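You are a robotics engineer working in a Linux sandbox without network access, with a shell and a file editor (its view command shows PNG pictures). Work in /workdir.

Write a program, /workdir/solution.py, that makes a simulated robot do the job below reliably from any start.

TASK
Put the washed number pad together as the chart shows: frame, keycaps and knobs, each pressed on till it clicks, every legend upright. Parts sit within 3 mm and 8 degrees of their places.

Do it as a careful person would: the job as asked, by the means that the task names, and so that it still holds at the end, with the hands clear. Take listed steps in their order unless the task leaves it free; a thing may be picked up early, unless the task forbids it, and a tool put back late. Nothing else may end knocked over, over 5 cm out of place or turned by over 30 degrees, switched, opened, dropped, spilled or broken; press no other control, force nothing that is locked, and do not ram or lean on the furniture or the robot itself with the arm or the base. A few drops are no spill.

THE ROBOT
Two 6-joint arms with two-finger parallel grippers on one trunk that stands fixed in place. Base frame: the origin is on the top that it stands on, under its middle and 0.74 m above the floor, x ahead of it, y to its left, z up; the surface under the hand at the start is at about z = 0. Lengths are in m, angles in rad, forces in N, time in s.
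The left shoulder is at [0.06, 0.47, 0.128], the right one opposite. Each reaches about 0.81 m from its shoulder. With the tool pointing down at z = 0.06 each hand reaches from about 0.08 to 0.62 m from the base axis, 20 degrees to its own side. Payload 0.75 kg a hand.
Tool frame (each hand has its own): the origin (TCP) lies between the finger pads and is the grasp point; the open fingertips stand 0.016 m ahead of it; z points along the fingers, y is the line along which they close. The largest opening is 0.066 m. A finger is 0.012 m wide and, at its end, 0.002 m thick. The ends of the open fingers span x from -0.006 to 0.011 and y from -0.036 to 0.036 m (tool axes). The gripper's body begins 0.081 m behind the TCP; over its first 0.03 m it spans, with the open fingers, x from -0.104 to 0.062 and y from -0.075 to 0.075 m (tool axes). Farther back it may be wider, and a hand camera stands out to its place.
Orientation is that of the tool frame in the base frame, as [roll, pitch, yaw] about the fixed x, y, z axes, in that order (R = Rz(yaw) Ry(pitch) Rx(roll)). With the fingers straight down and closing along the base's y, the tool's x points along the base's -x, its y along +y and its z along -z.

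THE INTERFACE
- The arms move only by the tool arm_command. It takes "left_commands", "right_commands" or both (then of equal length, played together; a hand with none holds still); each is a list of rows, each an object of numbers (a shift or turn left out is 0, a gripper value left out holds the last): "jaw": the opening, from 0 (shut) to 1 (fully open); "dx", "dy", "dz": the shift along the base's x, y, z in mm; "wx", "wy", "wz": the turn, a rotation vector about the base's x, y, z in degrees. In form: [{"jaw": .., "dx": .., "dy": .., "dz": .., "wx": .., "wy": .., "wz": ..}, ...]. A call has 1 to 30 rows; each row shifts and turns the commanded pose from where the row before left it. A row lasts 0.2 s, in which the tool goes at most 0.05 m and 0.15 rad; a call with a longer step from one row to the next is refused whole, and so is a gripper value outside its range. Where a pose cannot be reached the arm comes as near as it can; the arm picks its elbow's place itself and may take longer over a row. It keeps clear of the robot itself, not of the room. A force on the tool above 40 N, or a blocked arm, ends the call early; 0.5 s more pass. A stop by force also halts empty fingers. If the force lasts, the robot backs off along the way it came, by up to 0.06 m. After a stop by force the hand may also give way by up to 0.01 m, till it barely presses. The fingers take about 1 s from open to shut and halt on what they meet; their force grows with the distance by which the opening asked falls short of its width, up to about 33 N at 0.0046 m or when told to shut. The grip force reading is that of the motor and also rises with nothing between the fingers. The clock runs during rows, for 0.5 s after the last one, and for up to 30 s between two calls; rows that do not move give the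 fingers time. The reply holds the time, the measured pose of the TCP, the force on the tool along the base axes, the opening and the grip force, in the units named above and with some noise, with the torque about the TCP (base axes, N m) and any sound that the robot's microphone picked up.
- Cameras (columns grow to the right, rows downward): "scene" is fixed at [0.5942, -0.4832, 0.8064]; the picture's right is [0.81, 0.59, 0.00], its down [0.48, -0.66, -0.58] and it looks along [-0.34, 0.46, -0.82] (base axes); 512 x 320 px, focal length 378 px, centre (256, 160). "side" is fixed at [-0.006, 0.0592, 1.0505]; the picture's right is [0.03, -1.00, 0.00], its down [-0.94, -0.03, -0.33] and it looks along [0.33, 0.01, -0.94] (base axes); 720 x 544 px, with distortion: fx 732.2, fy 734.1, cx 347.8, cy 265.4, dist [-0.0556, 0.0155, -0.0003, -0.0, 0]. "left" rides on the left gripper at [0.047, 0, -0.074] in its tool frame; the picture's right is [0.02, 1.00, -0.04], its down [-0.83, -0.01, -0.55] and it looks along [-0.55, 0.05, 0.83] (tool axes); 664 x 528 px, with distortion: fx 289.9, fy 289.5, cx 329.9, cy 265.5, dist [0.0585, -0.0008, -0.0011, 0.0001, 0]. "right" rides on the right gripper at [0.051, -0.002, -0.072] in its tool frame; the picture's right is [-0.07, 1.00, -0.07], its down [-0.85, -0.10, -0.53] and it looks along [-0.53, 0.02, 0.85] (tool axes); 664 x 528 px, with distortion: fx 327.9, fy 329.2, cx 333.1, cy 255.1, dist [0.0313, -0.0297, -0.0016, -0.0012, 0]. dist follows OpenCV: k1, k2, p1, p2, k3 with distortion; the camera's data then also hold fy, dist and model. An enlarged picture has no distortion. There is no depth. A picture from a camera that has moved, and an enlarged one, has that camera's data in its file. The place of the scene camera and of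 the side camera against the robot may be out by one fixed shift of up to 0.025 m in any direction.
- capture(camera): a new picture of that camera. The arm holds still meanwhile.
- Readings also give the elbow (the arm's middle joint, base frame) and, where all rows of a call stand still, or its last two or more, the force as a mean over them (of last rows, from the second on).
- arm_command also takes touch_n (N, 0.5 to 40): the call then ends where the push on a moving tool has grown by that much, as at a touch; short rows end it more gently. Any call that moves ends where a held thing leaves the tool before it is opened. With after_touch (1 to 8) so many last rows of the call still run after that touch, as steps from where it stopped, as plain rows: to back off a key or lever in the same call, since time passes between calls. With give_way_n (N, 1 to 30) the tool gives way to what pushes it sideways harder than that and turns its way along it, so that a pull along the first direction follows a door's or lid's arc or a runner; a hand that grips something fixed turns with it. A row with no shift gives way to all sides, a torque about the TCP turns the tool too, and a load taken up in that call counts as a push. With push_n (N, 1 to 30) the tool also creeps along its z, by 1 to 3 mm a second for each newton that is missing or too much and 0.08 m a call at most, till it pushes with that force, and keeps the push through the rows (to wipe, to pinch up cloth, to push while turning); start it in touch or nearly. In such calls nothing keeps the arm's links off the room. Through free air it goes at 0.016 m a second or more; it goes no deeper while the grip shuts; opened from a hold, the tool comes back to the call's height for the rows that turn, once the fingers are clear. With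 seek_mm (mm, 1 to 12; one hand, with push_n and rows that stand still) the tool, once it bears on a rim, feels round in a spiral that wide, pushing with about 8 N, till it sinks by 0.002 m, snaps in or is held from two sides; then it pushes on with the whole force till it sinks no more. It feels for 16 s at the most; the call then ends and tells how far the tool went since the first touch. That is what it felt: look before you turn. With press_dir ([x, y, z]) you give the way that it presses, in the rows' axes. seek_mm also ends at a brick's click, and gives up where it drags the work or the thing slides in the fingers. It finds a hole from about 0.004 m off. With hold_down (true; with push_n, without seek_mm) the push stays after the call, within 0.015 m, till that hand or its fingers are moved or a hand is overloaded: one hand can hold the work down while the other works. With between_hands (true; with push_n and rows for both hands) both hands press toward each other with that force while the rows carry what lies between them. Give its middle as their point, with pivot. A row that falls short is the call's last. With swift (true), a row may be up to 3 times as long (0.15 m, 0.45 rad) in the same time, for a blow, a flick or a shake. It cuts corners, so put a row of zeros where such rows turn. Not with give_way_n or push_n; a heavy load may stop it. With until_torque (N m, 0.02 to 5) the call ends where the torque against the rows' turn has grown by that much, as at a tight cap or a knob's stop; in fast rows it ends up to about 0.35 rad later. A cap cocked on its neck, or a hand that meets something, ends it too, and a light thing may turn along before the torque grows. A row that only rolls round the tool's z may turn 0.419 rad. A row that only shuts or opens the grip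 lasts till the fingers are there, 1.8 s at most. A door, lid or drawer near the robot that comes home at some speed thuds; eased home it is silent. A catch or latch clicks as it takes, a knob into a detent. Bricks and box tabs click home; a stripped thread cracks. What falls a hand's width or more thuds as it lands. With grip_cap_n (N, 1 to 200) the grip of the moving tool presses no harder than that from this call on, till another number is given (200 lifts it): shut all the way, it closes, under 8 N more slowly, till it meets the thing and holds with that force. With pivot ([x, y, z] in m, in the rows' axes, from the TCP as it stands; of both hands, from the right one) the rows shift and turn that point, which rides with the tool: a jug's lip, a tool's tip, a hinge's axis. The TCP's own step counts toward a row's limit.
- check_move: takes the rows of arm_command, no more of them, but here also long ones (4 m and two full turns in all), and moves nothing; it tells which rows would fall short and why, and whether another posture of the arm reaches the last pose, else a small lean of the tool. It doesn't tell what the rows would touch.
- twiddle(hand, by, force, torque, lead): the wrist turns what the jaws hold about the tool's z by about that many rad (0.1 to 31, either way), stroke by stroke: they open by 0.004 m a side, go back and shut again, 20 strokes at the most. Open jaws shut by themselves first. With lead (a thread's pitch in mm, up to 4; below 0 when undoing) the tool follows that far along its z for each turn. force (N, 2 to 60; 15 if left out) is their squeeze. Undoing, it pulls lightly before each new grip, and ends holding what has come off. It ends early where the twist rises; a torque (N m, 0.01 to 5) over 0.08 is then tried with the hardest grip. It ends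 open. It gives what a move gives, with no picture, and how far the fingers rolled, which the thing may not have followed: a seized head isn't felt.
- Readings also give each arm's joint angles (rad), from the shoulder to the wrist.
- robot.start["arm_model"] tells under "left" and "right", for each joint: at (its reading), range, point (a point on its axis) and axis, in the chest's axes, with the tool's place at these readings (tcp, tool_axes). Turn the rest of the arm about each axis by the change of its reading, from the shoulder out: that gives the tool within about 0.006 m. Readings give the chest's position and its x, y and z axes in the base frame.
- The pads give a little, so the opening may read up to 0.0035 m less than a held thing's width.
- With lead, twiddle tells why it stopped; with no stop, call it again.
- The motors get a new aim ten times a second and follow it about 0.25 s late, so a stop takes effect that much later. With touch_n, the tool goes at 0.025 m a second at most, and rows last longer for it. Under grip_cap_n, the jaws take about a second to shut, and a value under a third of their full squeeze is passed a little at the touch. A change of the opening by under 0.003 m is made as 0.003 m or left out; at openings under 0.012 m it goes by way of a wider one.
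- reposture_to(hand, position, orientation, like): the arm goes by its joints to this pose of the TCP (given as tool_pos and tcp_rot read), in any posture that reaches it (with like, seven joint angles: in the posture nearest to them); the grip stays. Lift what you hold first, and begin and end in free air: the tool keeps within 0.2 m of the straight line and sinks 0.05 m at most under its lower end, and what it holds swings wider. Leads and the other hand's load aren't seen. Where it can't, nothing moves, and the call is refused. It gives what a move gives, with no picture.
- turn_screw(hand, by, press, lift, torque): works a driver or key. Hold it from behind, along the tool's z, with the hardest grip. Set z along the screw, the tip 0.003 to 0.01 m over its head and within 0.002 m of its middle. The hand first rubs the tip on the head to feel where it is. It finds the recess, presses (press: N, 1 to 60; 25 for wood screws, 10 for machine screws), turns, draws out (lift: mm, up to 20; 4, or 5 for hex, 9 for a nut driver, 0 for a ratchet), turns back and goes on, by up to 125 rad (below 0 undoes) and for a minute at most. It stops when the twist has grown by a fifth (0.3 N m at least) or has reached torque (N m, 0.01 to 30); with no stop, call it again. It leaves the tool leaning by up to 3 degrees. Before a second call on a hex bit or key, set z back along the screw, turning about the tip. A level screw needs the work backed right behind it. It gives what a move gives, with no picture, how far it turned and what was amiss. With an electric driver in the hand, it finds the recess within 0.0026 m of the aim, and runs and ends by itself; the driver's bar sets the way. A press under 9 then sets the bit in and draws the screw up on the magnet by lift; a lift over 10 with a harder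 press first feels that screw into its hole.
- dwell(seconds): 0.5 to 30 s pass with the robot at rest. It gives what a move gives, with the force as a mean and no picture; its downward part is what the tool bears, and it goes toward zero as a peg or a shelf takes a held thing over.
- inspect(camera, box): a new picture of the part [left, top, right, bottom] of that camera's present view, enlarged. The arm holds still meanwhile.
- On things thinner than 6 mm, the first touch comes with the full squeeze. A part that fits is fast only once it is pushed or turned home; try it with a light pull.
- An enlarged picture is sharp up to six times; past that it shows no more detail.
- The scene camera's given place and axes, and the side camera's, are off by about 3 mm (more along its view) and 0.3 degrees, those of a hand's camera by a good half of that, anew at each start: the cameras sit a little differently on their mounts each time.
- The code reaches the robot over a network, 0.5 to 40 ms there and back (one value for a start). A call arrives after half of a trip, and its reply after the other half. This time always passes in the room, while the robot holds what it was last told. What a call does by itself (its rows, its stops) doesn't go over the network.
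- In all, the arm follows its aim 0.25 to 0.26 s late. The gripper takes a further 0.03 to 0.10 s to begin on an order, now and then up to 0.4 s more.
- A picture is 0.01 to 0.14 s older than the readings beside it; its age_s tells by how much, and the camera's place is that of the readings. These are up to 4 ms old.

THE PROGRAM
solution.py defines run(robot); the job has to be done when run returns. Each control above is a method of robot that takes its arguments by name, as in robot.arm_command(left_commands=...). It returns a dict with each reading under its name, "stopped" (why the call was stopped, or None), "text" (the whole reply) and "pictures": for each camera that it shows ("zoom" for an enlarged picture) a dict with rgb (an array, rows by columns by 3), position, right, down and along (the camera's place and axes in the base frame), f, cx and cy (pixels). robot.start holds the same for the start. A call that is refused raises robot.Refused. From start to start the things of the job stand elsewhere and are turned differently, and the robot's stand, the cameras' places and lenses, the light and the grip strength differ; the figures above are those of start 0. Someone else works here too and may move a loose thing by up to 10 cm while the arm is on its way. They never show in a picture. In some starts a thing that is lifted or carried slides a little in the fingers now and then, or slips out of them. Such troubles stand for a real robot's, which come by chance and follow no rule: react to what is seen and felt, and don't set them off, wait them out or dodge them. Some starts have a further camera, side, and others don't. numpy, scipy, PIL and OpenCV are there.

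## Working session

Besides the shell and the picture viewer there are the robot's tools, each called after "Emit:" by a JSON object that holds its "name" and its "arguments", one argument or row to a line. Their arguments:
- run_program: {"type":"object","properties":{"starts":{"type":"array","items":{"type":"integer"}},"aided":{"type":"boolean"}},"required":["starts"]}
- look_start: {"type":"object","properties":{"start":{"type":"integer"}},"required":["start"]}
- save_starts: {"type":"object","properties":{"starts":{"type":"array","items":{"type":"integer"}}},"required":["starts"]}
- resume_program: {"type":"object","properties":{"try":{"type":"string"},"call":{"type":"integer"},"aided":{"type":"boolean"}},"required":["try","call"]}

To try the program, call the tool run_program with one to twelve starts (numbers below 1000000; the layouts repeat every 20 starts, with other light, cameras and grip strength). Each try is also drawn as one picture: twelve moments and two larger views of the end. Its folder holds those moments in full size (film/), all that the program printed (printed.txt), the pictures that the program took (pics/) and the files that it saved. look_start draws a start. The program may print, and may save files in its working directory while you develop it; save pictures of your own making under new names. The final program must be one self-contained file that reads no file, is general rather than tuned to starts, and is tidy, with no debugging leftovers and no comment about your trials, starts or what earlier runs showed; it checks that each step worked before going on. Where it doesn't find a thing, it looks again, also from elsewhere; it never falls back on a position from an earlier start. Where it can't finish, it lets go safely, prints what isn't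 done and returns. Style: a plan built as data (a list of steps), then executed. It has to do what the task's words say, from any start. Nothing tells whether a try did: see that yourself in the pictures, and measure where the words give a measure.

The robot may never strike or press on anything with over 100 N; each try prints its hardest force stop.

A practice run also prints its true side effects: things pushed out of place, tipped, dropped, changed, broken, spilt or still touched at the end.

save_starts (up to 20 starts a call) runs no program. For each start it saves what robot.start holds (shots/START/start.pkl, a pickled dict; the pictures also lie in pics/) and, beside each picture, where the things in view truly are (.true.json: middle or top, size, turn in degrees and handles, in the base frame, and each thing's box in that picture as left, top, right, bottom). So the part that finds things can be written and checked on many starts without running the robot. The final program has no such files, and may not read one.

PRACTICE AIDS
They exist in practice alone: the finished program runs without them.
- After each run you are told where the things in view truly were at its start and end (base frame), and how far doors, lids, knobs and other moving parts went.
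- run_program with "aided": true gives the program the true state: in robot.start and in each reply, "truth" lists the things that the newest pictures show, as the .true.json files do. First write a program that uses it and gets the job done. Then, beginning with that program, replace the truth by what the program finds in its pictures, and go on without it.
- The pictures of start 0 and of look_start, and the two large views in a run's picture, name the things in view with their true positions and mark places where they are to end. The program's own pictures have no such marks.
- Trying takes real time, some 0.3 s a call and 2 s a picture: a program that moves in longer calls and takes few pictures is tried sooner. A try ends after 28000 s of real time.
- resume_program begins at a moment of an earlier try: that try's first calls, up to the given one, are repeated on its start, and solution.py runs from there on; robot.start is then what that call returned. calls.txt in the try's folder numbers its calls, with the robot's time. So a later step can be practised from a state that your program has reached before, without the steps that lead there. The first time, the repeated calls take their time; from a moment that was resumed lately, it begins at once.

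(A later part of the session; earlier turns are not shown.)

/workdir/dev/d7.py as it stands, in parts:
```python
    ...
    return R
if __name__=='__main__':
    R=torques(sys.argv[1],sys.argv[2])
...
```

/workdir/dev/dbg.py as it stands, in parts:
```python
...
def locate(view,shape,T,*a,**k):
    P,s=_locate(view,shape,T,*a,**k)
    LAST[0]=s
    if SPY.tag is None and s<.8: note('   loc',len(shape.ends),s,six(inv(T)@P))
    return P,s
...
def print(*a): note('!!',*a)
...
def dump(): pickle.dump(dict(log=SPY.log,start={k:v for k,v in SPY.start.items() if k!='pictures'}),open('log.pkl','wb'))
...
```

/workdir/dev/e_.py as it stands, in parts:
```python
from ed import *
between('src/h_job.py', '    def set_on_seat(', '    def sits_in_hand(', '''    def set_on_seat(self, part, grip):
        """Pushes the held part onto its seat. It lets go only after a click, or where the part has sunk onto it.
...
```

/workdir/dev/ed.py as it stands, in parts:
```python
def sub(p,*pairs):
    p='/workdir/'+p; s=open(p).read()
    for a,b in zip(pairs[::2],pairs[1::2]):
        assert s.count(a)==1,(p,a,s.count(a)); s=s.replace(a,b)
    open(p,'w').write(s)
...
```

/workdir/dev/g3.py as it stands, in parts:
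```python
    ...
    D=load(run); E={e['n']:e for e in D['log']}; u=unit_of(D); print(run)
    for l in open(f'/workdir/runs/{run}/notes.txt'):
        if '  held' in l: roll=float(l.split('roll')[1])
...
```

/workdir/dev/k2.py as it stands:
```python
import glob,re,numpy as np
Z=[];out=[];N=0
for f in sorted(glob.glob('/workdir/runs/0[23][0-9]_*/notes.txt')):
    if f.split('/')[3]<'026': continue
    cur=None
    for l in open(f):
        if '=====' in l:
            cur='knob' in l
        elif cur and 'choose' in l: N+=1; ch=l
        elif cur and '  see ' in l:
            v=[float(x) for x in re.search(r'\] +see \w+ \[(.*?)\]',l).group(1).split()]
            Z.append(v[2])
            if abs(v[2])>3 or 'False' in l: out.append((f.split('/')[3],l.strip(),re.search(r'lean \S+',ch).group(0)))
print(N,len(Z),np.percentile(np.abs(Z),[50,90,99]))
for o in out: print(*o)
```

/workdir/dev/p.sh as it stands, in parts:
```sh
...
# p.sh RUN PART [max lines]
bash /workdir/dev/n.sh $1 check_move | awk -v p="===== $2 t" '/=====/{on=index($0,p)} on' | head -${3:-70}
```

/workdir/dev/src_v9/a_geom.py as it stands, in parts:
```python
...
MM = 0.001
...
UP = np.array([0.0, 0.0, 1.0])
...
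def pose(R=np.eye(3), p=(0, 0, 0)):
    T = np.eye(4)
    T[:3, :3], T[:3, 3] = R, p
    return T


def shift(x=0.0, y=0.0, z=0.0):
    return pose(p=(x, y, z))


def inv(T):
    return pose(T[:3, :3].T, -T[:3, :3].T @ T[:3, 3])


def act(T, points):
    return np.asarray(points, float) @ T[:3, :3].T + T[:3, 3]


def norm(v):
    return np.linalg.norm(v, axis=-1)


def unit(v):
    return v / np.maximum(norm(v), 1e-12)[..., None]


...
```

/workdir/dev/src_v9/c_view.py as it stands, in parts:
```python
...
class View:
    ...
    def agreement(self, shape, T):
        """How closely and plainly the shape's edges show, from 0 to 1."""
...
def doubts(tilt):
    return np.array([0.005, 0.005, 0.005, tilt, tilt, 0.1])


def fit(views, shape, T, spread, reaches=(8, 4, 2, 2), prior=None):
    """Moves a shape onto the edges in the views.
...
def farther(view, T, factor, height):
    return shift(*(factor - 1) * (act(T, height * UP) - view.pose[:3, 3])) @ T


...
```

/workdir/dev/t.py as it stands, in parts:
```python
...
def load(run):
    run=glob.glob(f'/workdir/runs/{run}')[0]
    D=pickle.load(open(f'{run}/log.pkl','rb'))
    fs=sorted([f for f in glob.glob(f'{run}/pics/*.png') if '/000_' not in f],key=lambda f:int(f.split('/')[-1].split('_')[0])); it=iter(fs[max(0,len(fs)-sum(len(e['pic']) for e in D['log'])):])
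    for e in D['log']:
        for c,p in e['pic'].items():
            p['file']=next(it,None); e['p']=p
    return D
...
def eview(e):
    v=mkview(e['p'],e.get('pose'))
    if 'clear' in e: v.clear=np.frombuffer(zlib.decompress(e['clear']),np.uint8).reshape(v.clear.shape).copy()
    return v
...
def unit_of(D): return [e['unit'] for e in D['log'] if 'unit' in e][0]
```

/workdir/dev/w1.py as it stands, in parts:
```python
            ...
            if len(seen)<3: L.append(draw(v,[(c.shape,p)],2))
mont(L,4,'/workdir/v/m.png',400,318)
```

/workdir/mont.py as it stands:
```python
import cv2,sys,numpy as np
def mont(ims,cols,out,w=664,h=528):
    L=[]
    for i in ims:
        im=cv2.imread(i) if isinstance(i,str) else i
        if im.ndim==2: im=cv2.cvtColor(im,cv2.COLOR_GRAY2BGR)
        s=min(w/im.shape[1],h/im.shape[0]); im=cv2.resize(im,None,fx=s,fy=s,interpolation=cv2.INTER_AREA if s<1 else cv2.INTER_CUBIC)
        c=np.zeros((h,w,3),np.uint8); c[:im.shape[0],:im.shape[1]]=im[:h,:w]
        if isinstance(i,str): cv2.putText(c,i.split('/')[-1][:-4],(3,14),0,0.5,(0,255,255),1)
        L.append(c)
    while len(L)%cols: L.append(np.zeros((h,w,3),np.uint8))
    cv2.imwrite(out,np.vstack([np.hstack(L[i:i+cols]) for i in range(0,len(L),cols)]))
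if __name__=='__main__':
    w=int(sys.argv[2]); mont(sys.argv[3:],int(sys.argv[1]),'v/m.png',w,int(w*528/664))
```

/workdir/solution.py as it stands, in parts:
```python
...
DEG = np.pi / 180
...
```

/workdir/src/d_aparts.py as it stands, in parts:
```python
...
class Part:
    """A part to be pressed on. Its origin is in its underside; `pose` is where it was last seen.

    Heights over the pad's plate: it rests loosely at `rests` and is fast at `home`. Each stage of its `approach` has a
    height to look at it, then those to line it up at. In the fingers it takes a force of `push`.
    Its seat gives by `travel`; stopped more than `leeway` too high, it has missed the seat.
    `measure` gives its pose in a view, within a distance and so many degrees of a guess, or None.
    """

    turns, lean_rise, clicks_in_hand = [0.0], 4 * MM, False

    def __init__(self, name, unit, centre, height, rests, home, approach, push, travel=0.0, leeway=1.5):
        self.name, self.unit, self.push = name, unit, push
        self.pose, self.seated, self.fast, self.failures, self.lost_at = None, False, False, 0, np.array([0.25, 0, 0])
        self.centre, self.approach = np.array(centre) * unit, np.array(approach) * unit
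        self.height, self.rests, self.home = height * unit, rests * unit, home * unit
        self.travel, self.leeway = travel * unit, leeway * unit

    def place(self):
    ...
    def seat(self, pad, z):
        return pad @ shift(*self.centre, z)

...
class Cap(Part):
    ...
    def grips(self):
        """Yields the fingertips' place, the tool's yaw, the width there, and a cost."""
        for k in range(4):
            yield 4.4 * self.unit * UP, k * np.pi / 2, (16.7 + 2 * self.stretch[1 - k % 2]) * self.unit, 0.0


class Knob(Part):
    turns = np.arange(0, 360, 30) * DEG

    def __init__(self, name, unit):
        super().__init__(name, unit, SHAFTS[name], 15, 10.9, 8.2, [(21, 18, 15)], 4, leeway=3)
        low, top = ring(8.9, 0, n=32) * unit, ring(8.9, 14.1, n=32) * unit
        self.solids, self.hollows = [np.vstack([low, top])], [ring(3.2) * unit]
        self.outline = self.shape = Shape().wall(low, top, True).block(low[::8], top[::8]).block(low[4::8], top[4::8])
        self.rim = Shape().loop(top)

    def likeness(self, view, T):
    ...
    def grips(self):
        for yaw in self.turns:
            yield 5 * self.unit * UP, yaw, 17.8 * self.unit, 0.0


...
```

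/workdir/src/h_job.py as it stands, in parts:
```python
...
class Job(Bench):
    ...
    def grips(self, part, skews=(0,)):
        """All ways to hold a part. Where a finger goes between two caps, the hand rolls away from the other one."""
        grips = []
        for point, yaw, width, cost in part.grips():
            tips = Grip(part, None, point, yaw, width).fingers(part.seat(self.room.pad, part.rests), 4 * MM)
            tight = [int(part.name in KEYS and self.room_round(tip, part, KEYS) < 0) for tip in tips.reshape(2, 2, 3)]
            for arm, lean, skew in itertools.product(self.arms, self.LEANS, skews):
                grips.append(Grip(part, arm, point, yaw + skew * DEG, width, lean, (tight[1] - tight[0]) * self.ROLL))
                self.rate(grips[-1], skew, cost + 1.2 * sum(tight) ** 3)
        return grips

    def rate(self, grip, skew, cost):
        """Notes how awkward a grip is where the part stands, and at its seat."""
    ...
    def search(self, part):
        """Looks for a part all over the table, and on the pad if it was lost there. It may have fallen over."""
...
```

```bash
cd /workdir; sed -i "s/Z=\[\];out=\[\];N=0/Z=[];out=[];N=0;ch='lean ?'/" dev/k2.py; python3 dev/k2.py; for f in runs/0[23]*/notes.txt; do awk '/===== left knob/,/===== check/' $f | grep choose | grep -o "lean [-0-9]*"; done | sort | uniq -c
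```

```text
108 1082 [0.1 1.2 3.7]
027_start37 [28]    see False [0.0 0.0 0.0 0.0 0.0 0.0] share 0.28 lean ?
030_start45 [1070]    see True [2.9 -1.4 5.8 0.0 0.0 0.0] share 0.75 lean 0
030_start45 [1150]    see True [-1.6 1.2 3.9 0.0 0.0 0.0] share 0.68 lean 0
031_start46 [1154]    see True [4.2 -0.9 3.7 0.0 0.0 0.0] share 0.71 lean -10
031_start47 [1019]    see True [0.6 -0.6 3.2 0.0 0.0 0.0] share 0.73 lean 0
031_start48 [999]    see False [0.0 0.0 0.0 0.0 0.0 0.0] share 0.05 lean -18
031_start48 [1002]    see False [0.0 0.0 0.0 0.0 0.0 0.0] share 0.21 lean -18
032_start53 [934]    see True [-2.0 -0.5 3.1 0.0 0.0 0.0] share 0.82 lean 10
032_start54 [4085]    see True [0.6 -2.3 4.1 0.0 0.0 0.0] share 0.76 lean 0
032_start65 [1255]    see True [-1.0 0.5 3.6 0.0 0.0 0.0] share 0.76 lean 0
032_start65 [1328]    see True [1.3 -1.3 4.1 0.0 0.0 0.0] share 0.70 lean 0
033_start54 [4278]    see True [5.1 3.1 4.2 0.0 0.0 0.0] share 0.63 lean 0
033_start54 [4335]    see True [-1.9 -0.3 4.6 0.0 0.0 0.0] share 0.73 lean 0
034_start62 [1043]    see True [-1.3 -0.2 3.1 0.0 0.0 0.0] share 0.74 lean 0
034_start64 [1187]    see False [0.0 0.0 0.0 0.0 0.0 0.0] share 0.00 lean 0
034_start64 [1190]    see False [0.0 0.0 0.0 0.0 0.0 0.0] share 0.09 lean 0
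034_start64 [1365]    see False [0.0 0.0 0.0 0.0 0.0 0.0] share 0.28 lean 0
034_start64 [1568]    see False [0.0 0.0 0.0 0.0 0.0 0.0] share 0.37 lean 0
034_start64 [1791]    see False [0.0 0.0 0.0 0.0 0.0 0.0] share 0.37 lean 0
034_start64 [2298]    see False [0.0 0.0 0.0 0.0 0.0 0.0] share 0.18 lean 0
034_start64 [2493]    see True [-7.8 -5.6 -4.1 0.0 0.0 0.0] share 0.64 lean 0
034_start66 [989]    see True [5.7 0.6 4.6 0.0 0.0 0.0] share 0.66 lean -10
034_start74 [1423]    see True [2.1 -1.5 5.1 0.0 0.0 0.0] share 0.79 lean 0
034_start85 [1380]    see True [-4.1 -1.4 4.1 0.0 0.0 0.0] share 0.65 lean 0
034_start97 [987]    see False [0.0 0.0 0.0 0.0 0.0 0.0] share 0.33 lean 0
034_start97 [990]    see False [0.0 0.0 0.0 0.0 0.0 0.0] share 0.50 lean 0
037_start46 [602]    see True [2.0 -0.9 3.1 0.0 0.0 0.0] share 0.70 lean -10
037_start66 [216]    see False [0.0 0.0 0.0 0.0 0.0 0.0] share 0.42 lean 10
037_start66 [219]    see False [0.0 0.0 0.0 0.0 0.0 0.0] share 0.44 lean 10
038_start64 [3]    see False [0.0 0.0 0.0 0.0 0.0 0.0] share 0.31 lean 10
038_start64 [323]    see False [0.0 0.0 0.0 0.0 0.0 0.0] share 0.19 lean 10
039_start67 [1232]    see True [1.3 -4.8 3.7 0.0 0.0 0.0] share 0.69 lean 0
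     12 lean -10
      7 lean -18
    106 lean 0
     10 lean 10
      2 lean 35
```

```bash
cd /workdir/dev; cat > /tmp/b.py <<'E'
import sys; sys.path.insert(0,'/workdir/dev')
from t import *
L=[]
for n in range(1408,1420):
    f=glob.glob(f'/workdir/runs/040_start76/pics/{n}_*.png')[0]; im=cv2.imread(f); im=np.clip(im*1.5,0,255).astype(np.uint8); cv2.putText(im,str(n),(5,28),0,1,(0,255,255),2); L.append(im)
mont(L,4,'/workdir/v/m.png',400,318)
E
python3 /tmp/b.py
```

```text
Traceback (most recent call last):
  File "/tmp/b.py", line 5, in <module>
    f=glob.glob(f'/workdir/runs/040_start76/pics/{n}_*.png')[0]; im=cv2.imread(f); im=np.clip(im*1.5,0,255).astype(np.uint8); cv2.putText(im,str(n),(5,28),0,1,(0,255,255),2); L.append(im)
      ~~~~~~~~~~~~~~~~~~~~~~~~~~~~~~~~~~~~~~~~~~~~~~~~~~~~~~^^^
IndexError: list index out of range
```

View /workdir/v/m.png

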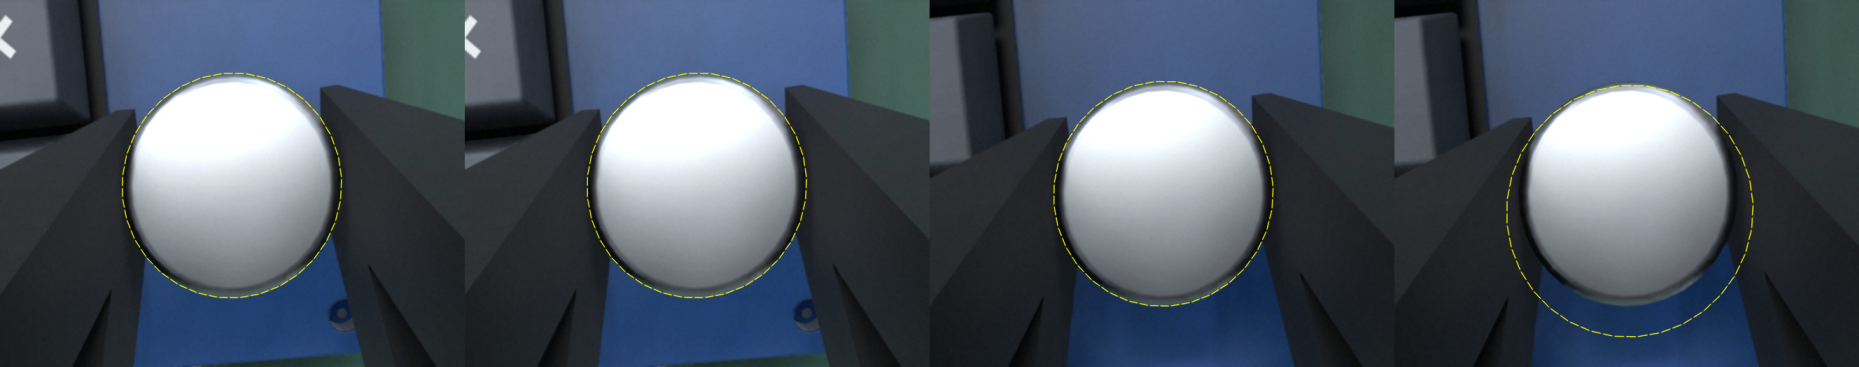

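```bash
cd /workdir/dev; ls ../runs/040_start76/pics | grep png | sort -n | awk -F_ '$1>1385 && $1<1425' | tr '\n' ' '; echo; cat > /tmp/b.py <<'E'
import sys; sys.path.insert(0,'/workdir/dev')
from t import *
L=[]
for n in range(1404,1422):
    for f in glob.glob(f'/workdir/runs/040_start76/pics/{n}_*.png'):
        im=cv2.imread(f); im=np.clip(im*1.5,0,255).astype(np.uint8); cv2.putText(im,str(n),(5,28),0,1,(0,255,255),2); L.append(im)
mont(L,6,'/workdir/v/m.png',300,238)
E
python3 /tmp/b.py; grep -l "choose.*lean 35" /dev/null; for f in ../runs/0[23]*/notes.txt; do awk '/===== left knob/,/===== check/' $f | grep "choose.*lean 35" | sed "s|^|$f |"; done
```

```text
1387_zoom.png 1397_zoom.png 1398_zoom.png 1403_zoom.png 1409_zoom.png 1414_zoom.png 1415_zoom.png 1417_zoom.png 1418_zoom.png 
../runs/025_start36/notes.txt [1099] choose right at [377.7 -239.5 -13.4] pt [0.0 0.0 7.0] lean 35 cost 2.45 4.73 [140.0 80.0]
../runs/032_start56/notes.txt [1364] choose right at [380.3 -237.9 -13.3] pt [0.0 0.0 7.0] lean 35 cost 2.51 4.65 [120.0 -100.0]
```

View /workdir/v/m.png

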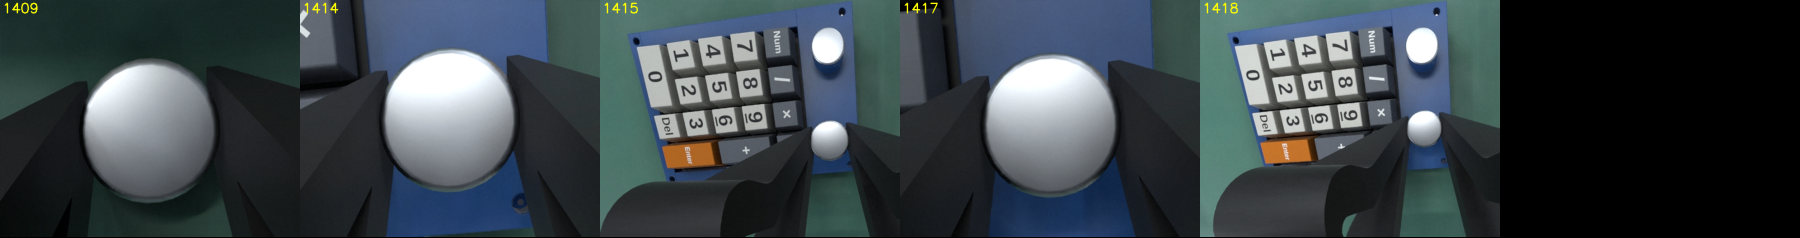

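```bash
cd /workdir/dev; cat > k3.py <<'E'
from t import *
import re
from multiprocessing import Pool
cv2.setNumThreads(1)
def both(k,v,T,radius):
    seen,share=locate(v,k.shape,T,[0],radius,0.04,0.001)
    n,s=fit([v],k.shape,farther(v,seen,0.92,k.height),doubts(0.001),(6,3,2))
    ang=np.degrees(np.arccos(unit(act(inv(seen),v.pose[:3,3])-k.height*UP)[2]))
    return share,s,v.agreement(k.shape,seen),v.agreement(k.shape,n),(n-seen)[2,3]/MM,ang,(seen-T)[2,3]/MM
def one(run):
    try: D=load(run); u=unit_of(D)
    except Exception: return []
    E={e['n']:e for e in D['log']}; k=Knob('left knob',u); out=[]; cur=False
    for l in open(f'/workdir/runs/{run}/notes.txt'):
        if '=====' in l: cur='knob' in l
        elif cur and '  see True' in l:
            e=E[int(l[1:l.index(']')])]
            F=[f for f in e.get('fits',[]) if len(f[0]['ends'])==len(k.shape.ends)]
            if not F or not e['p']['file']: continue
            T=max(F,key=lambda f:f[2])[1]; d=np.array([float(x) for x in re.search(r'see \w+ \[(.*?)\]',l).group(1).split()])
            out.append((run,e['n'],both(k,eview(e),T@shift(*-d[:3]*MM),12*MM if norm(d[:2])>5 else 6*MM)))
    return out
if __name__=='__main__':
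    runs=[os.path.basename(os.path.dirname(f)) for f in sorted(glob.glob('/workdir/runs/0*/log.pkl'))]; runs=[r for r in runs if r>='025']
    R=sum(Pool(4).map(one,runs),[]); pickle.dump(R,open('/tmp/k3.pkl','wb'))
    print(len(R))
    for r,n,x in R:
        if x[5]<10 or (x[4]>2 and (x[1]>x[0]-.03 or x[3]>x[2])): print(r,n,np.array(x).round(2))
E
nproc; time python3 k3.py | tail -70
```

```text
2
1144
025_start20 1157 [ 0.36  0.34  0.1   0.1   8.92 24.81  6.45]
025_start20 1269 [ 0.27  0.22  0.07  0.1   8.94 20.53  5.45]
025_start36 1102 [0.75 0.47 0.63 0.32 7.77 7.44 1.2 ]
025_start36 1108 [ 0.83  0.53  0.54  0.44  5.51  8.9  -1.79]
025_start36 1114 [ 0.77  0.72  0.54  0.48  6.07  9.33 -0.98]
025_start36 1118 [ 0.88  0.58  0.56  0.41  6.77  9.1  -0.09]
025_start36 1147 [ 0.27  0.29  0.19  0.17  5.72 22.3  -1.93]
027_start37 4 [ 0.8   0.34  0.66  0.16  7.78  7.97 -0.06]
027_start37 10 [ 0.63  0.26  0.54  0.35  6.38  6.31 -0.07]
027_start37 15 [ 0.64  0.8   0.55  0.52  6.6   5.24 -0.04]
027_start37 31 [  0.39   0.2    0.24   0.18   8.85   7.68 -11.55]
027_start37 39 [ 0.35  0.33  0.17  0.08  7.48  6.04 -7.74]
030_start43 1387 [ 0.34  0.28  0.09  0.1   8.32 23.42  7.86]
030_start44 1432 [ 0.63  0.25  0.06  0.1   7.96 21.44  1.84]
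030_start44 1476 [ 0.43  0.39  0.12  0.14  9.03 22.58  3.92]
030_start45 1150 [ 0.21  0.22  0.17  0.06  6.86 24.98  8.36]
031_start40 1427 [ 0.35  0.33  0.47  0.11  9.78 25.16 -6.04]
031_start47 1066 [ 0.47  0.52  0.56  0.19  9.59 20.34 -6.86]
031_start47 1096 [ 0.35  0.49  0.11  0.17  7.28 21.75  1.69]
032_start54 4124 [ 0.64  0.2   0.06  0.11 12.04 19.97 -0.87]
032_start56 1367 [0.83 0.24 0.69 0.16 8.83 8.22 2.39]
032_start56 1371 [ 0.8   0.68  0.51  0.39  6.97  9.8  -1.41]
032_start56 1376 [ 0.74  0.76  0.41  0.7   6.51 10.05 -1.43]
032_start56 1403 [ 0.3   0.21  0.04  0.06  7.74 19.87 -1.  ]
034_start64 1379 [ 0.39  0.29  0.2   0.2   6.49 12.58 -0.03]
034_start64 1563 [0.51 0.37 0.28 0.22 8.45 5.4  0.56]
034_start64 1786 [0.44 0.65 0.22 0.25 8.06 6.6  0.64]
034_start64 2096 [ 0.48  0.44  0.22  0.22  8.12  3.99 -3.73]
034_start64 2101 [ 0.28  0.59  0.2   0.2   8.51  8.22 -8.54]
034_start64 2493 [ 0.47  0.29  0.26  0.18  8.39  6.38 -3.91]
034_start64 2498 [ 0.42  0.31  0.18  0.2   8.87  9.62 -6.1 ]
034_start66 943 [ 0.77  0.37  0.64  0.29  4.26  9.98 -0.39]
034_start97 1097 [ 0.68  0.34  0.08  0.16 10.39 21.23  2.79]
035_start0 1239 [ 0.17  0.14  0.06  0.05  7.47 25.49  2.82]
037_start40 236 [ 0.26  0.26  0.1   0.09  8.49 26.06  5.55]
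038_start64 12 [ 0.45  0.54  0.25  0.3   6.44 17.23  3.09]
038_start64 227 [ 0.5   0.47  0.24  0.22  8.95  5.43 -3.96]
038_start64 232 [ 0.46  0.65  0.27  0.17  6.93  6.97 -8.15]
real	1m56.485s
user	2m57.501s
sys	0m3.467s
```

```bash
cd /workdir; cp -r src dev/src_v10; cd dev; cat > /tmp/e.py <<'E'
from ed import *
sub('src/d_aparts.py','    turns, lean_rise, clicks_in_hand = [0.0], 4 * MM, False\n','    turns, lean_rise, most_lean, clicks_in_hand = [0.0], 4 * MM, np.inf, False\n',
'''class Knob(Part):
    turns = np.arange(0, 360, 30) * DEG
''','''class Knob(Part):
    turns, most_lean = np.arange(0, 360, 30) * DEG, 20 * DEG
''',
'''    Its seat gives by `travel`; stopped more than `leeway` too high, it has missed the seat.
''','''    Its seat gives by `travel`; stopped more than `leeway` too high, it has missed the seat.
    With the hand leaning beyond `most_lean`, the camera sees only its top and can't tell how deep it is held.
''')
sub('src/h_job.py','self.rate(grips[-1], skew, cost + 1.2 * sum(tight) ** 3)','self.rate(grips[-1], skew, cost + 1.2 * sum(tight) ** 3 + 5 * (lean > part.most_lean))')
E
PYTHONPATH=. python3 /tmp/e.py; cd ..; cat src/[a-y]*_*.py > solution.py; python3 -m py_compile solution.py; diff dev/final_v10.py solution.py; awk 'length>120' solution.py | wc -l; md5sum solution.py; cp solution.py dev/final_v11.py; cat src/i_run.py
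```

```text
428a429
>     With the hand leaning beyond `most_lean`, the camera sees only its top and can't tell how deep it is held.
432c433
<     turns, lean_rise, clicks_in_hand = [0.0], 4 * MM, False
---
>     turns, lean_rise, most_lean, clicks_in_hand = [0.0], 4 * MM, np.inf, False
533c534
<     turns = np.arange(0, 360, 30) * DEG
---
>     turns, most_lean = np.arange(0, 360, 30) * DEG, 20 * DEG
1503c1504
<                 self.rate(grips[-1], skew, cost + 1.2 * sum(tight) ** 3)
---
>                 self.rate(grips[-1], skew, cost + 1.2 * sum(tight) ** 3 + 5 * (lean > part.most_lean))
0
3cba2ab5d899035678c1f6b0f942fea0  solution.py
# ---------------------------------------------------------------- the plan

PLAN = [
    ("wake",),
    ("survey",),
    ("mount", "frame"),
    ("require", "frame"),
    *(("mount", key) for key in KEYS),
    ("check", list(KEYS)),
    *(("mount", knob) for knob in SHAFTS),
    ("check", ["frame", *SHAFTS]),
]


def run(robot):
    job = Job(robot)
    try:
        for step in PLAN:
            job.carry_out(*step)
    except SETBACKS as setback:
        print(setback)
    finally:
        job.finish()
```

Emit:
{"name": "run_program", "arguments": {
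  "starts": [96,87,88,89,90,91,92,93,94,95]
}}

```text
start 96: the program ran to its end; ended at 1472 s after 1370 calls; force stops 1, the hardest at 47 N; side effects: none; picture: runs/041_start96/film.png
truly, at the start (base frame, m): number pad middle [0.254, -0.015, 0.011], turned -96.0 degrees; top frame middle [0.243, 0.157, -0.004], turned 87.0 degrees; num lock keycap middle [0.163, 0.073, -0.002], turned 122.0 degrees; divide keycap middle [0.083, -0.344, -0.002], turned 168.0 degrees; times keycap middle [0.185, 0.304, -0.002], turned -167.0 degrees; minus keycap middle [0.072, -0.254, -0.002], turned 10.0 degrees; seven keycap middle [0.164, -0.285, -0.002], turned 15.0 degrees; eight keycap middle [0.011, 0.078, -0.002], turned -177.0 degrees; nine keycap middle [0.287, -0.208, -0.002], turned -71.0 degrees; plus keycap middle [0.343, 0.128, -0.002], turned -3.0 degrees; four keycap middle [0.284, -0.161, -0.002], turned -69.0 degrees; five keycap middle [0.295, -0.328, -0.002], turned 112.0 degrees; six keycap middle [0.222, -0.242, -0.002], turned -64.0 degrees; one keycap middle [0.169, -0.213, -0.002], turned 131.0 degrees; two keycap middle [0.151, -0.154, -0.002], turned 70.0 degrees; three keycap middle [0.004, -0.174, -0.002], turned -54.0 degrees
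truly, at the end (base frame, m): number pad middle [0.25, -0.012, 0.011], turned -97.0 degrees; top frame middle [0.25, -0.012, 0.017], turned -97.0 degrees; num lock keycap middle [0.278, 0.012, 0.025], turned 82.0 degrees; divide keycap middle [0.275, -0.006, 0.025], turned 84.0 degrees; times keycap middle [0.273, -0.024, 0.025], turned 83.0 degrees; minus keycap middle [0.271, -0.041, 0.025], turned 83.0 degrees; seven keycap middle [0.26, 0.014, 0.025], turned 83.0 degrees; eight keycap middle [0.258, -0.004, 0.025], turned 83.0 degrees; nine keycap middle [0.255, -0.021, 0.025], turned 83.0 degrees; plus keycap middle [0.244, -0.038, 0.025], turned 84.0 degrees; four keycap middle [0.242, 0.016, 0.025], turned 83.0 degrees; five keycap middle [0.24, -0.002, 0.025], turned 83.0 degrees; six keycap middle [0.238, -0.019, 0.025], turned 83.0 degrees; one keycap middle [0.224, 0.018, 0.025], turned 83.0 degrees; two keycap middle [0.222, 0.001, 0.025], turned 83.0 degrees; three keycap middle [0.22, -0.017, 0.025], turned 82.0 degrees
the right arm stopped: stopped in row 4 (right hand): the force on the tool passed its limit at 47 N (the readings are from after the stop); the commanded pose is now the measured one
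left knob isn't in the hand as it should be
The number pad is together.

start 87: the program ran to its end; ended at 1509 s after 1242 calls; force stops 0; side effects: none; picture: runs/041_start87/film.png
truly, at the start (base frame, m): number pad middle [0.345, -0.089, 0.012], turned -100.0 degrees; top frame middle [0.384, 0.082, -0.003], turned -80.0 degrees; num lock keycap middle [0.456, -0.187, -0.001], turned 97.0 degrees; divide keycap middle [0.185, 0.196, -0.001], turned -27.0 degrees; times keycap middle [0.285, -0.377, -0.001], turned 165.0 degrees; minus keycap middle [0.252, 0.209, -0.001], turned -13.0 degrees; seven keycap middle [0.187, -0.2, -0.001], turned -86.0 degrees; eight keycap middle [0.483, -0.065, -0.001], turned -66.0 degrees; nine keycap middle [0.33, 0.235, -0.001], turned -107.0 degrees; plus keycap middle [0.471, -0.431, -0.001], turned -106.0 degrees; four keycap middle [0.307, -0.254, -0.001], turned 22.0 degrees; five keycap middle [0.103, -0.029, -0.001], turned 154.0 degrees; six keycap middle [0.415, -0.184, -0.001], turned 107.0 degrees; one keycap middle [0.185, -0.314, -0.001], turned 87.0 degrees; two keycap middle [0.237, -0.092, -0.001], turned -18.0 degrees; three keycap middle [0.162, -0.113, -0.001], turned 35.0 degrees
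truly, at the end (base frame, m): number pad middle [0.346, -0.084, 0.012], turned -101.0 degrees; top frame middle [0.346, -0.084, 0.018], turned -102.0 degrees; num lock keycap middle [0.376, -0.062, 0.027], turned 79.0 degrees; divide keycap middle [0.373, -0.08, 0.027], turned 79.0 degrees; times keycap middle [0.369, -0.098, 0.027], turned 79.0 degrees; minus keycap middle [0.365, -0.116, 0.027], turned 79.0 degrees; seven keycap middle [0.358, -0.058, 0.027], turned 79.0 degrees; eight keycap middle [0.354, -0.076, 0.027], turned 78.0 degrees; nine keycap middle [0.351, -0.094, 0.027], turned 79.0 degrees; plus keycap middle [0.338, -0.111, 0.027], turned 79.0 degrees; four keycap middle [0.34, -0.055, 0.027], turned 79.0 degrees; five keycap middle [0.336, -0.073, 0.027], turned 79.0 degrees; six keycap middle [0.333, -0.091, 0.027], turned 79.0 degrees; one keycap middle [0.322, -0.051, 0.027], turned 79.0 degrees; two keycap middle [0.318, -0.069, 0.027], turned 80.0 degrees; three keycap middle [0.315, -0.087, 0.027], turned 79.0 degrees
6 isn't where it was
The number pad is together.

start 88: the program ran to its end; ended at 1363 s after 1119 calls; force stops 0; side effects: none; picture: runs/041_start88/film.png
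truly, at the start (base frame, m): number pad middle [0.335, -0.024, 0.014], turned 180.0 degrees; top frame middle [0.321, 0.147, -0.001], turned 131.0 degrees; num lock keycap middle [0.428, 0.024, 0.001], turned -98.0 degrees; divide keycap middle [0.266, 0.264, 0.001], turned 157.0 degrees; times keycap middle [0.404, -0.131, 0.001], turned -11.0 degrees; minus keycap middle [0.334, 0.346, 0.001], turned 108.0 degrees; seven keycap middle [0.233, -0.077, 0.001], turned -90.0 degrees; eight keycap middle [0.365, -0.3, 0.001], turned -4.0 degrees; nine keycap middle [0.393, 0.275, 0.001], turned 77.0 degrees; plus keycap middle [0.445, -0.402, 0.001], turned 63.0 degrees; four keycap middle [0.264, -0.169, 0.001], turned -49.0 degrees; five keycap middle [0.427, -0.084, 0.001], turned -135.0 degrees; six keycap middle [0.374, -0.225, 0.001], turned -104.0 degrees; one keycap middle [0.495, -0.257, 0.001], turned -44.0 degrees; two keycap middle [0.237, -0.013, 0.001], turned 100.0 degrees; three keycap middle [0.544, -0.168, 0.001], turned 82.0 degrees
truly, at the end (base frame, m): number pad middle [0.337, -0.031, 0.014], turned 180.0 degrees; top frame middle [0.337, -0.031, 0.02], turned 180.0 degrees; num lock keycap middle [0.364, -0.056, 0.028], turned 0.0 degrees; divide keycap middle [0.346, -0.056, 0.028], turned 0.0 degrees; times keycap middle [0.327, -0.056, 0.028], turned -1.0 degrees; minus keycap middle [0.309, -0.056, 0.028], turned 0.0 degrees; seven keycap middle [0.364, -0.038, 0.028], turned 0.0 degrees; eight keycap middle [0.346, -0.038, 0.028], turned 0.0 degrees; nine keycap middle [0.328, -0.038, 0.028], turned 0.0 degrees; plus keycap middle [0.309, -0.028, 0.028], turned 1.0 degrees; four keycap middle [0.364, -0.019, 0.028], turned 0.0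 degrees; five keycap middle [0.346, -0.019, 0.028], turned 0.0 degrees; six keycap middle [0.328, -0.019, 0.028], turned 0.0 degrees; one keycap middle [0.364, -0.001, 0.028], turned 0.0 degrees; two keycap middle [0.346, -0.001, 0.028], turned 0.0 degrees; three keycap middle [0.328, -0.001, 0.028], turned 0.0 degrees
frame isn't where it was
The number pad is together.

start 89: the program ran to its end; ended at 1325 s after 1064 calls; force stops 0; side effects: none; picture: runs/041_start89/film.png
truly, at the start (base frame, m): number pad middle [0.371, 0.005, 0.01], turned 108.0 degrees; top frame middle [0.432, 0.26, -0.005], turned 100.0 degrees; num lock keycap middle [0.37, 0.141, -0.003], turned -107.0 degrees; divide keycap middle [0.202, 0.321, -0.003], turned -126.0 degrees; times keycap middle [0.222, -0.052, -0.003], turned 4.0 degrees; minus keycap middle [0.325, 0.299, -0.003], turned 76.0 degrees; seven keycap middle [0.198, 0.148, -0.003], turned 122.0 degrees; eight keycap middle [0.505, -0.125, -0.003], turned -77.0 degrees; nine keycap middle [0.288, 0.151, -0.003], turned 48.0 degrees; plus keycap middle [0.236, -0.206, -0.003], turned -59.0 degrees; four keycap middle [0.207, -0.315, -0.003], turned 127.0 degrees; five keycap middle [0.396, -0.125, -0.003], turned 20.0 degrees; six keycap middle [0.479, -0.307, -0.003], turned 85.0 degrees; one keycap middle [0.395, -0.082, -0.003], turned -65.0 degrees; two keycap middle [0.504, 0.155, -0.003], turned 90.0 degrees; three keycap middle [0.444, 0.113, -0.003], turned 52.0 degrees
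truly, at the end (base frame, m): number pad middle [0.367, 0.002, 0.01], turned 110.0 degrees; top frame middle [0.367, 0.002, 0.017], turned 110.0 degrees; num lock keycap middle [0.353, -0.032, 0.025], turned -70.0 degrees; divide keycap middle [0.346, -0.015, 0.025], turned -70.0 degrees; times keycap middle [0.34, 0.002, 0.025], turned -71.0 degrees; minus keycap middle [0.334, 0.02, 0.025], turned -70.0 degrees; seven keycap middle [0.37, -0.026, 0.025], turned -70.0 degrees; eight keycap middle [0.364, -0.009, 0.025], turned -70.0 degrees; nine keycap middle [0.357, 0.009, 0.025], turned -70.0 degrees; plus keycap middle [0.36, 0.029, 0.025], turned -70.0 degrees; four keycap middle [0.388, -0.02, 0.025], turned -70.0 degrees; five keycap middle [0.381, -0.002, 0.025], turned -70.0 degrees; six keycap middle [0.375, 0.015, 0.025], turned -69.0 degrees; one keycap middle [0.405, -0.013, 0.025], turned -70.0 degrees; two keycap middle [0.399, 0.004, 0.025], turned -70.0 degrees; three keycap middle [0.392, 0.021, 0.025], turned -70.0 degrees
0 isn't where it was
The number pad is together.

start 90: the program ran to its end; ended at 1604 s after 1773 calls; force stops 0; side effects: none; picture: runs/041_start90/film.png
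truly, at the start (base frame, m): number pad middle [0.304, -0.05, 0.017], turned -92.0 degrees; top frame middle [0.333, 0.098, 0.002], turned -161.0 degrees; num lock keycap middle [0.174, -0.326, 0.004], turned -9.0 degrees; divide keycap middle [0.339, -0.402, 0.004], turned -58.0 degrees; times keycap middle [0.162, 0.163, 0.004], turned 14.0 degrees; minus keycap middle [0.184, -0.124, 0.004], turned 90.0 degrees; seven keycap middle [0.233, -0.416, 0.004], turned 25.0 degrees; eight keycap middle [0.456, -0.413, 0.004], turned 78.0 degrees; nine keycap middle [0.331, -0.209, 0.004], turned 127.0 degrees; plus keycap middle [0.181, 0.341, 0.004], turned 53.0 degrees; four keycap middle [0.265, -0.125, 0.004], turned -37.0 degrees; five keycap middle [0.229, 0.03, 0.004], turned -150.0 degrees; six keycap middle [0.12, 0.259, 0.004], turned 70.0 degrees; one keycap middle [0.094, -0.129, 0.004], turned -57.0 degrees; two keycap middle [0.154, 0.023, 0.004], turned 36.0 degrees; three keycap middle [0.173, 0.209, 0.004], turned -112.0 degrees
truly, at the end (base frame, m): number pad middle [0.303, -0.042, 0.017], turned -95.0 degrees; top frame middle [0.303, -0.042, 0.023], turned -95.0 degrees; num lock keycap middle [0.33, -0.017, 0.031], turned 86.0 degrees; divide keycap middle [0.329, -0.035, 0.031], turned 85.0 degrees; times keycap middle [0.327, -0.053, 0.031], turned 85.0 degrees; minus keycap middle [0.326, -0.071, 0.031], turned 85.0 degrees; seven keycap middle [0.312, -0.016, 0.031], turned 84.0 degrees; eight keycap middle [0.311, -0.034, 0.031], turned 85.0 degrees; nine keycap middle [0.309, -0.052, 0.031], turned 85.0 degrees; plus keycap middle [0.299, -0.069, 0.031], turned 86.0 degrees; four keycap middle [0.294, -0.014, 0.031], turned 86.0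 degrees; five keycap middle [0.293, -0.032, 0.031], turned 85.0 degrees; six keycap middle [0.291, -0.05, 0.031], turned 85.0 degrees; one keycap middle [0.276, -0.013, 0.031], turned 86.0 degrees; two keycap middle [0.274, -0.031, 0.031], turned 86.0 degrees; three keycap middle [0.273, -0.049, 0.031], turned 86.0 degrees
3 isn't where it was
0 isn't in the hand as it should be
Del doesn't click in this grip
The number pad is together.

start 91: the program ran to its end; ended at 1408 s after 1123 calls; force stops 0; side effects: none; picture: runs/041_start91/film.png
truly, at the start (base frame, m): number pad middle [0.333, -0.008, 0.008], turned -94.0 degrees; top frame middle [0.376, 0.134, -0.006], turned 44.0 degrees; num lock keycap middle [0.409, -0.368, -0.004], turned 5.0 degrees; divide keycap middle [0.287, -0.151, -0.004], turned -49.0 degrees; times keycap middle [0.44, -0.137, -0.004], turned 97.0 degrees; minus keycap middle [0.299, 0.3, -0.004], turned -78.0 degrees; seven keycap middle [0.169, -0.023, -0.004], turned -88.0 degrees; eight keycap middle [0.153, 0.259, -0.004], turned 171.0 degrees; nine keycap middle [0.328, -0.117, -0.004], turned -37.0 degrees; plus keycap middle [0.354, -0.338, -0.004], turned 6.0 degrees; four keycap middle [0.343, -0.222, -0.004], turned -75.0 degrees; five keycap middle [0.373, -0.164, -0.004], turned 19.0 degrees; six keycap middle [0.262, -0.337, -0.004], turned -97.0 degrees; one keycap middle [0.239, -0.13, -0.004], turned 34.0 degrees; two keycap middle [0.483, -0.185, -0.004], turned 17.0 degrees; three keycap middle [0.048, -0.186, -0.004], turned 145.0 degrees
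truly, at the end (base frame, m): number pad middle [0.332, -0.005, 0.008], turned -94.0 degrees; top frame middle [0.332, -0.005, 0.014], turned -94.0 degrees; num lock keycap middle [0.358, 0.019, 0.022], turned 86.0 degrees; divide keycap middle [0.356, 0.002, 0.022], turned 86.0 degrees; times keycap middle [0.355, -0.016, 0.022], turned 86.0 degrees; minus keycap middle [0.354, -0.033, 0.022], turned 86.0 degrees; seven keycap middle [0.34, 0.02, 0.022], turned 86.0 degrees; eight keycap middle [0.339, 0.003, 0.022], turned 86.0 degrees; nine keycap middle [0.338, -0.015, 0.022], turned 86.0 degrees; plus keycap middle [0.328, -0.032, 0.022], turned 86.0 degrees; four keycap middle [0.322, 0.022, 0.022], turned 86.0 degrees; five keycap middle [0.321, 0.004, 0.022], turned 86.0 degrees; six keycap middle [0.32, -0.013, 0.022], turned 86.0 degrees; one keycap middle [0.305, 0.023, 0.022], turned 86.0 degrees; two keycap middle [0.304, 0.005, 0.022], turned 86.0 degrees; three keycap middle [0.302, -0.012, 0.022], turned 86.0 degrees
Del doesn't click in this grip
The number pad is together.

start 92: the program ran to its end; ended at 1454 s after 1216 calls; force stops 0; side effects: none; picture: runs/041_start92/film.png
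truly, at the start (base frame, m): number pad middle [0.146, -0.201, 0.01], turned 104.0 degrees; top frame middle [0.326, 0.166, -0.005], turned 87.0 degrees; num lock keycap middle [0.273, -0.288, -0.003], turned 25.0 degrees; divide keycap middle [0.246, 0.399, -0.003], turned -177.0 degrees; times keycap middle [0.283, -0.041, -0.003], turned 76.0 degrees; minus keycap middle [0.064, 0.119, -0.003], turned 53.0 degrees; seven keycap middle [0.213, 0.098, -0.003], turned -114.0 degrees; eight keycap middle [0.368, 0.062, -0.003], turned 156.0 degrees; nine keycap middle [0.485, 0.308, -0.003], turned 128.0 degrees; plus keycap middle [0.347, -0.056, -0.003], turned -41.0 degrees; four keycap middle [0.355, -0.001, -0.003], turned 137.0 degrees; five keycap middle [0.364, -0.26, -0.003], turned -109.0 degrees; six keycap middle [0.139, 0.09, -0.003], turned 118.0 degrees; one keycap middle [0.284, -0.214, -0.003], turned 81.0 degrees; two keycap middle [0.27, 0.06, -0.003], turned 52.0 degrees; three keycap middle [0.324, 0.092, -0.003], turned 50.0 degrees
truly, at the end (base frame, m): number pad middle [0.146, -0.204, 0.01], turned 102.0 degrees; top frame middle [0.146, -0.204, 0.016], turned 102.0 degrees; num lock keycap middle [0.127, -0.236, 0.024], turned -78.0 degrees; divide keycap middle [0.124, -0.218, 0.024], turned -78.0 degrees; times keycap middle [0.12, -0.201, 0.024], turned -79.0 degrees; minus keycap middle [0.116, -0.183, 0.024], turned -78.0 degrees; seven keycap middle [0.145, -0.232, 0.024], turned -78.0 degrees; eight keycap middle [0.141, -0.215, 0.024], turned -79.0 degrees; nine keycap middle [0.138, -0.197, 0.024], turned -78.0 degrees; plus keycap middle [0.143, -0.177, 0.024], turned -78.0 degrees; four keycap middle [0.162, -0.228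, 0.024], turned -78.0 degrees; five keycap middle [0.159, -0.211, 0.024], turned -78.0 degrees; six keycap middle [0.155, -0.193, 0.024], turned -78.0 degrees; one keycap middle [0.18, -0.225, 0.024], turned -78.0 degrees; two keycap middle [0.176, -0.207, 0.024], turned -79.0 degrees; three keycap middle [0.173, -0.19, 0.024], turned -78.0 degrees
The number pad is together.

start 93: the program ran to its end; ended at 1397 s after 1142 calls; force stops 3, the hardest at 40 N; side effects: none; picture: runs/041_start93/film.png
truly, at the start (base frame, m): number pad middle [0.265, 0.095, 0.018], turned 67.0 degrees; top frame middle [0.397, 0.302, 0.003], turned -2.0 degrees; num lock keycap middle [0.335, 0.419, 0.005], turned 154.0 degrees; divide keycap middle [0.201, -0.228, 0.005], turned -102.0 degrees; times keycap middle [0.243, -0.063, 0.005], turned 101.0 degrees; minus keycap middle [0.335, -0.241, 0.005], turned -167.0 degrees; seven keycap middle [0.028, -0.139, 0.005], turned 55.0 degrees; eight keycap middle [0.196, 0.436, 0.005], turned -159.0 degrees; nine keycap middle [0.429, 0.098, 0.005], turned 86.0 degrees; plus keycap middle [0.233, 0.212, 0.005], turned 16.0 degrees; four keycap middle [0.145, 0.241, 0.005], turned -79.0 degrees; five keycap middle [0.344, -0.102, 0.005], turned -23.0 degrees; six keycap middle [0.057, 0.204, 0.005], turned 35.0 degrees; one keycap middle [0.18, -0.1, 0.005], turned -132.0 degrees; two keycap middle [0.401, -0.072, 0.005], turned -43.0 degrees; three keycap middle [0.409, 0.153, 0.005], turned 78.0 degrees
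truly, at the end (base frame, m): number pad middle [0.262, 0.094, 0.018], turned 69.0 degrees; top frame middle [0.262, 0.094, 0.024], turned 69.0 degrees; num lock keycap middle [0.228, 0.077, 0.033], turned -111.0 degrees; divide keycap middle [0.235, 0.094, 0.033], turned -111.0 degrees; times keycap middle [0.242, 0.112, 0.033], turned -111.0 degrees; minus keycap middle [0.248, 0.129, 0.033], turned -111.0 degrees; seven keycap middle [0.246, 0.071, 0.033], turned -111.0 degrees; eight keycap middle [0.252, 0.088, 0.033], turned -111.0 degrees; nine keycap middle [0.259, 0.105, 0.033], turned -111.0 degrees; plus keycap middle [0.274, 0.119, 0.033], turned -111.0 degrees; four keycap middle [0.263, 0.064, 0.033], turned -111.0 degrees; five keycap middle [0.27, 0.081, 0.033], turned -111.0 degrees; six keycap middle [0.276, 0.098, 0.033], turned -111.0 degrees; one keycap middle [0.28, 0.057, 0.033], turned -110.0 degrees; two keycap middle [0.287, 0.075, 0.033], turned -111.0 degrees; three keycap middle [0.293, 0.092, 0.033], turned -111.0 degrees
Del doesn't click in this grip
The number pad is together.

start 94: the program ran to its end; ended at 1608 s after 1520 calls; force stops 0; side effects: none; picture: runs/041_start94/film.png
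truly, at the start (base frame, m): number pad middle [0.072, 0.191, 0.012], turned -68.0 degrees; top frame middle [0.35, 0.226, -0.003], turned 10.0 degrees; num lock keycap middle [0.274, -0.099, -0.001], turned -105.0 degrees; divide keycap middle [0.166, -0.343, -0.001], turned 135.0 degrees; times keycap middle [0.089, 0.346, -0.001], turned -34.0 degrees; minus keycap middle [0.261, 0.068, -0.001], turned 24.0 degrees; seven keycap middle [0.262, -0.043, -0.001], turned -84.0 degrees; eight keycap middle [0.101, -0.183, -0.001], turned 149.0 degrees; nine keycap middle [0.242, -0.257, -0.001], turned -74.0 degrees; plus keycap middle [0.03, -0.101, -0.001], turned 125.0 degrees; four keycap middle [0.406, -0.229, -0.001], turned -30.0 degrees; five keycap middle [0.269, -0.17, -0.001], turned 108.0 degrees; six keycap middle [0.195, 0.133, -0.001], turned 139.0 degrees; one keycap middle [0.187, -0.192, -0.001], turned -68.0 degrees; two keycap middle [0.188, 0.226, -0.001], turned 22.0 degrees; three keycap middle [0.456, -0.282, -0.001], turned 37.0 degrees
truly, at the end (base frame, m): number pad middle [0.075, 0.199, 0.012], turned -69.0 degrees; top frame middle [0.075, 0.199, 0.019], turned -69.0 degrees; num lock keycap middle [0.089, 0.235, 0.027], turned 111.0 degrees; divide keycap middle [0.096, 0.217, 0.027], turned 111.0 degrees; times keycap middle [0.103, 0.2, 0.027], turned 111.0 degrees; minus keycap middle [0.109, 0.182, 0.027], turned 111.0 degrees; seven keycap middle [0.071, 0.228, 0.027], turned 111.0 degrees; eight keycap middle [0.078, 0.211, 0.027], turned 111.0 degrees; nine keycap middle [0.085, 0.193, 0.027], turned 111.0 degrees; plus keycap middle [0.083, 0.172, 0.027], turned 111.0 degrees; four keycap middle [0.053, 0.222, 0.027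], turned 111.0 degrees; five keycap middle [0.06, 0.204, 0.027], turned 111.0 degrees; six keycap middle [0.067, 0.186, 0.027], turned 111.0 degrees; one keycap middle [0.036, 0.215, 0.027], turned 111.0 degrees; two keycap middle [0.042, 0.197, 0.027], turned 111.0 degrees; three keycap middle [0.049, 0.179, 0.027], turned 111.0 degrees
x isn't in the hand as it should be
The number pad is together.

start 95: the program ran to its end; ended at 1438 s after 1182 calls; force stops 4, the hardest at 40 N; side effects: none; picture: runs/041_start95/film.png
truly, at the start (base frame, m): number pad middle [0.323, 0.046, 0.011], turned -11.0 degrees; top frame middle [0.372, 0.18, -0.004], turned -98.0 degrees; num lock keycap middle [0.388, -0.098, -0.001], turned 135.0 degrees; divide keycap middle [0.297, -0.303, -0.001], turned -94.0 degrees; times keycap middle [0.438, 0.055, -0.001], turned -143.0 degrees; minus keycap middle [0.242, -0.102, -0.001], turned 4.0 degrees; seven keycap middle [0.324, -0.239, -0.001], turned -158.0 degrees; eight keycap middle [0.219, 0.018, -0.001], turned -136.0 degrees; nine keycap middle [0.46, 0.303, -0.001], turned 139.0 degrees; plus keycap middle [0.154, -0.264, -0.001], turned 17.0 degrees; four keycap middle [0.172, 0.172, -0.001], turned 98.0 degrees; five keycap middle [0.486, 0.19, -0.001], turned -78.0 degrees; six keycap middle [0.223, 0.117, -0.001], turned 171.0 degrees; one keycap middle [0.385, 0.435, -0.001], turned -101.0 degrees; two keycap middle [0.341, -0.332, -0.001], turned -4.0 degrees; three keycap middle [0.168, -0.004, -0.001], turned 83.0 degrees
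truly, at the end (base frame, m): number pad middle [0.314, 0.054, 0.011], turned -9.0 degrees; top frame middle [0.314, 0.054, 0.017], turned -9.0 degrees; num lock keycap middle [0.291, 0.083, 0.025], turned 171.0 degrees; divide keycap middle [0.309, 0.08, 0.025], turned 171.0 degrees; times keycap middle [0.327, 0.077, 0.025], turned 171.0 degrees; minus keycap middle [0.344, 0.074, 0.025], turned 171.0 degrees; seven keycap middle [0.289, 0.065, 0.025], turned 171.0 degrees; eight keycap middle [0.306, 0.062, 0.025], turned 171.0 degrees; nine keycap middle [0.324, 0.059, 0.025], turned 171.0 degrees; plus keycap middle [0.34, 0.048, 0.025], turned 171.0 degrees; four keycap middle [0.286, 0.047, 0.025], turned 171.0 degrees; five keycap middle [0.303, 0.045, 0.025], turned 171.0 degrees; six keycap middle [0.321, 0.042, 0.025], turned 171.0 degrees; one keycap middle [0.283, 0.03, 0.025], turned 171.0 degrees; two keycap middle [0.3, 0.027, 0.025], turned 171.0 degrees; three keycap middle [0.318, 0.024, 0.025], turned 170.0 degrees
Del doesn't click in this grip
Del doesn't click in this grip
The number pad is together.
```

```bash
cd /workdir/dev; cat ends.py; python3 ends.py '041_*'; md5sum ../solution.py ../runs/041_start96/solution.py; grep -n -i "stop" ../runs/041_start96/calls.txt | head
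```

```text
# ends.py RUNGLOB : the last whole-pad picture of each run
import sys,glob,cv2,numpy as np
sys.path.insert(0,'/workdir')
from mont import mont
L=[]
for r in [r for g in sys.argv[1:] for r in sorted(glob.glob('/workdir/runs/'+g))]:
    fs=sorted(glob.glob(r+'/pics/*.png'),key=lambda f:int(f.split('/')[-1].split('_')[0]))
    im=cv2.imread(fs[-2]); im=np.clip(im*min(2,235/np.percentile(im,98)),0,255).astype(np.uint8); cv2.putText(im,r.split('/')[-1],(5,28),0,1,(0,255,255),2); L.append(im)
mont(L,4,'/workdir/v/m.png',400,318)
3cba2ab5d899035678c1f6b0f942fea0  ../solution.py
3cba2ab5d899035678c1f6b0f942fea0  ../runs/041_start96/solution.py
```

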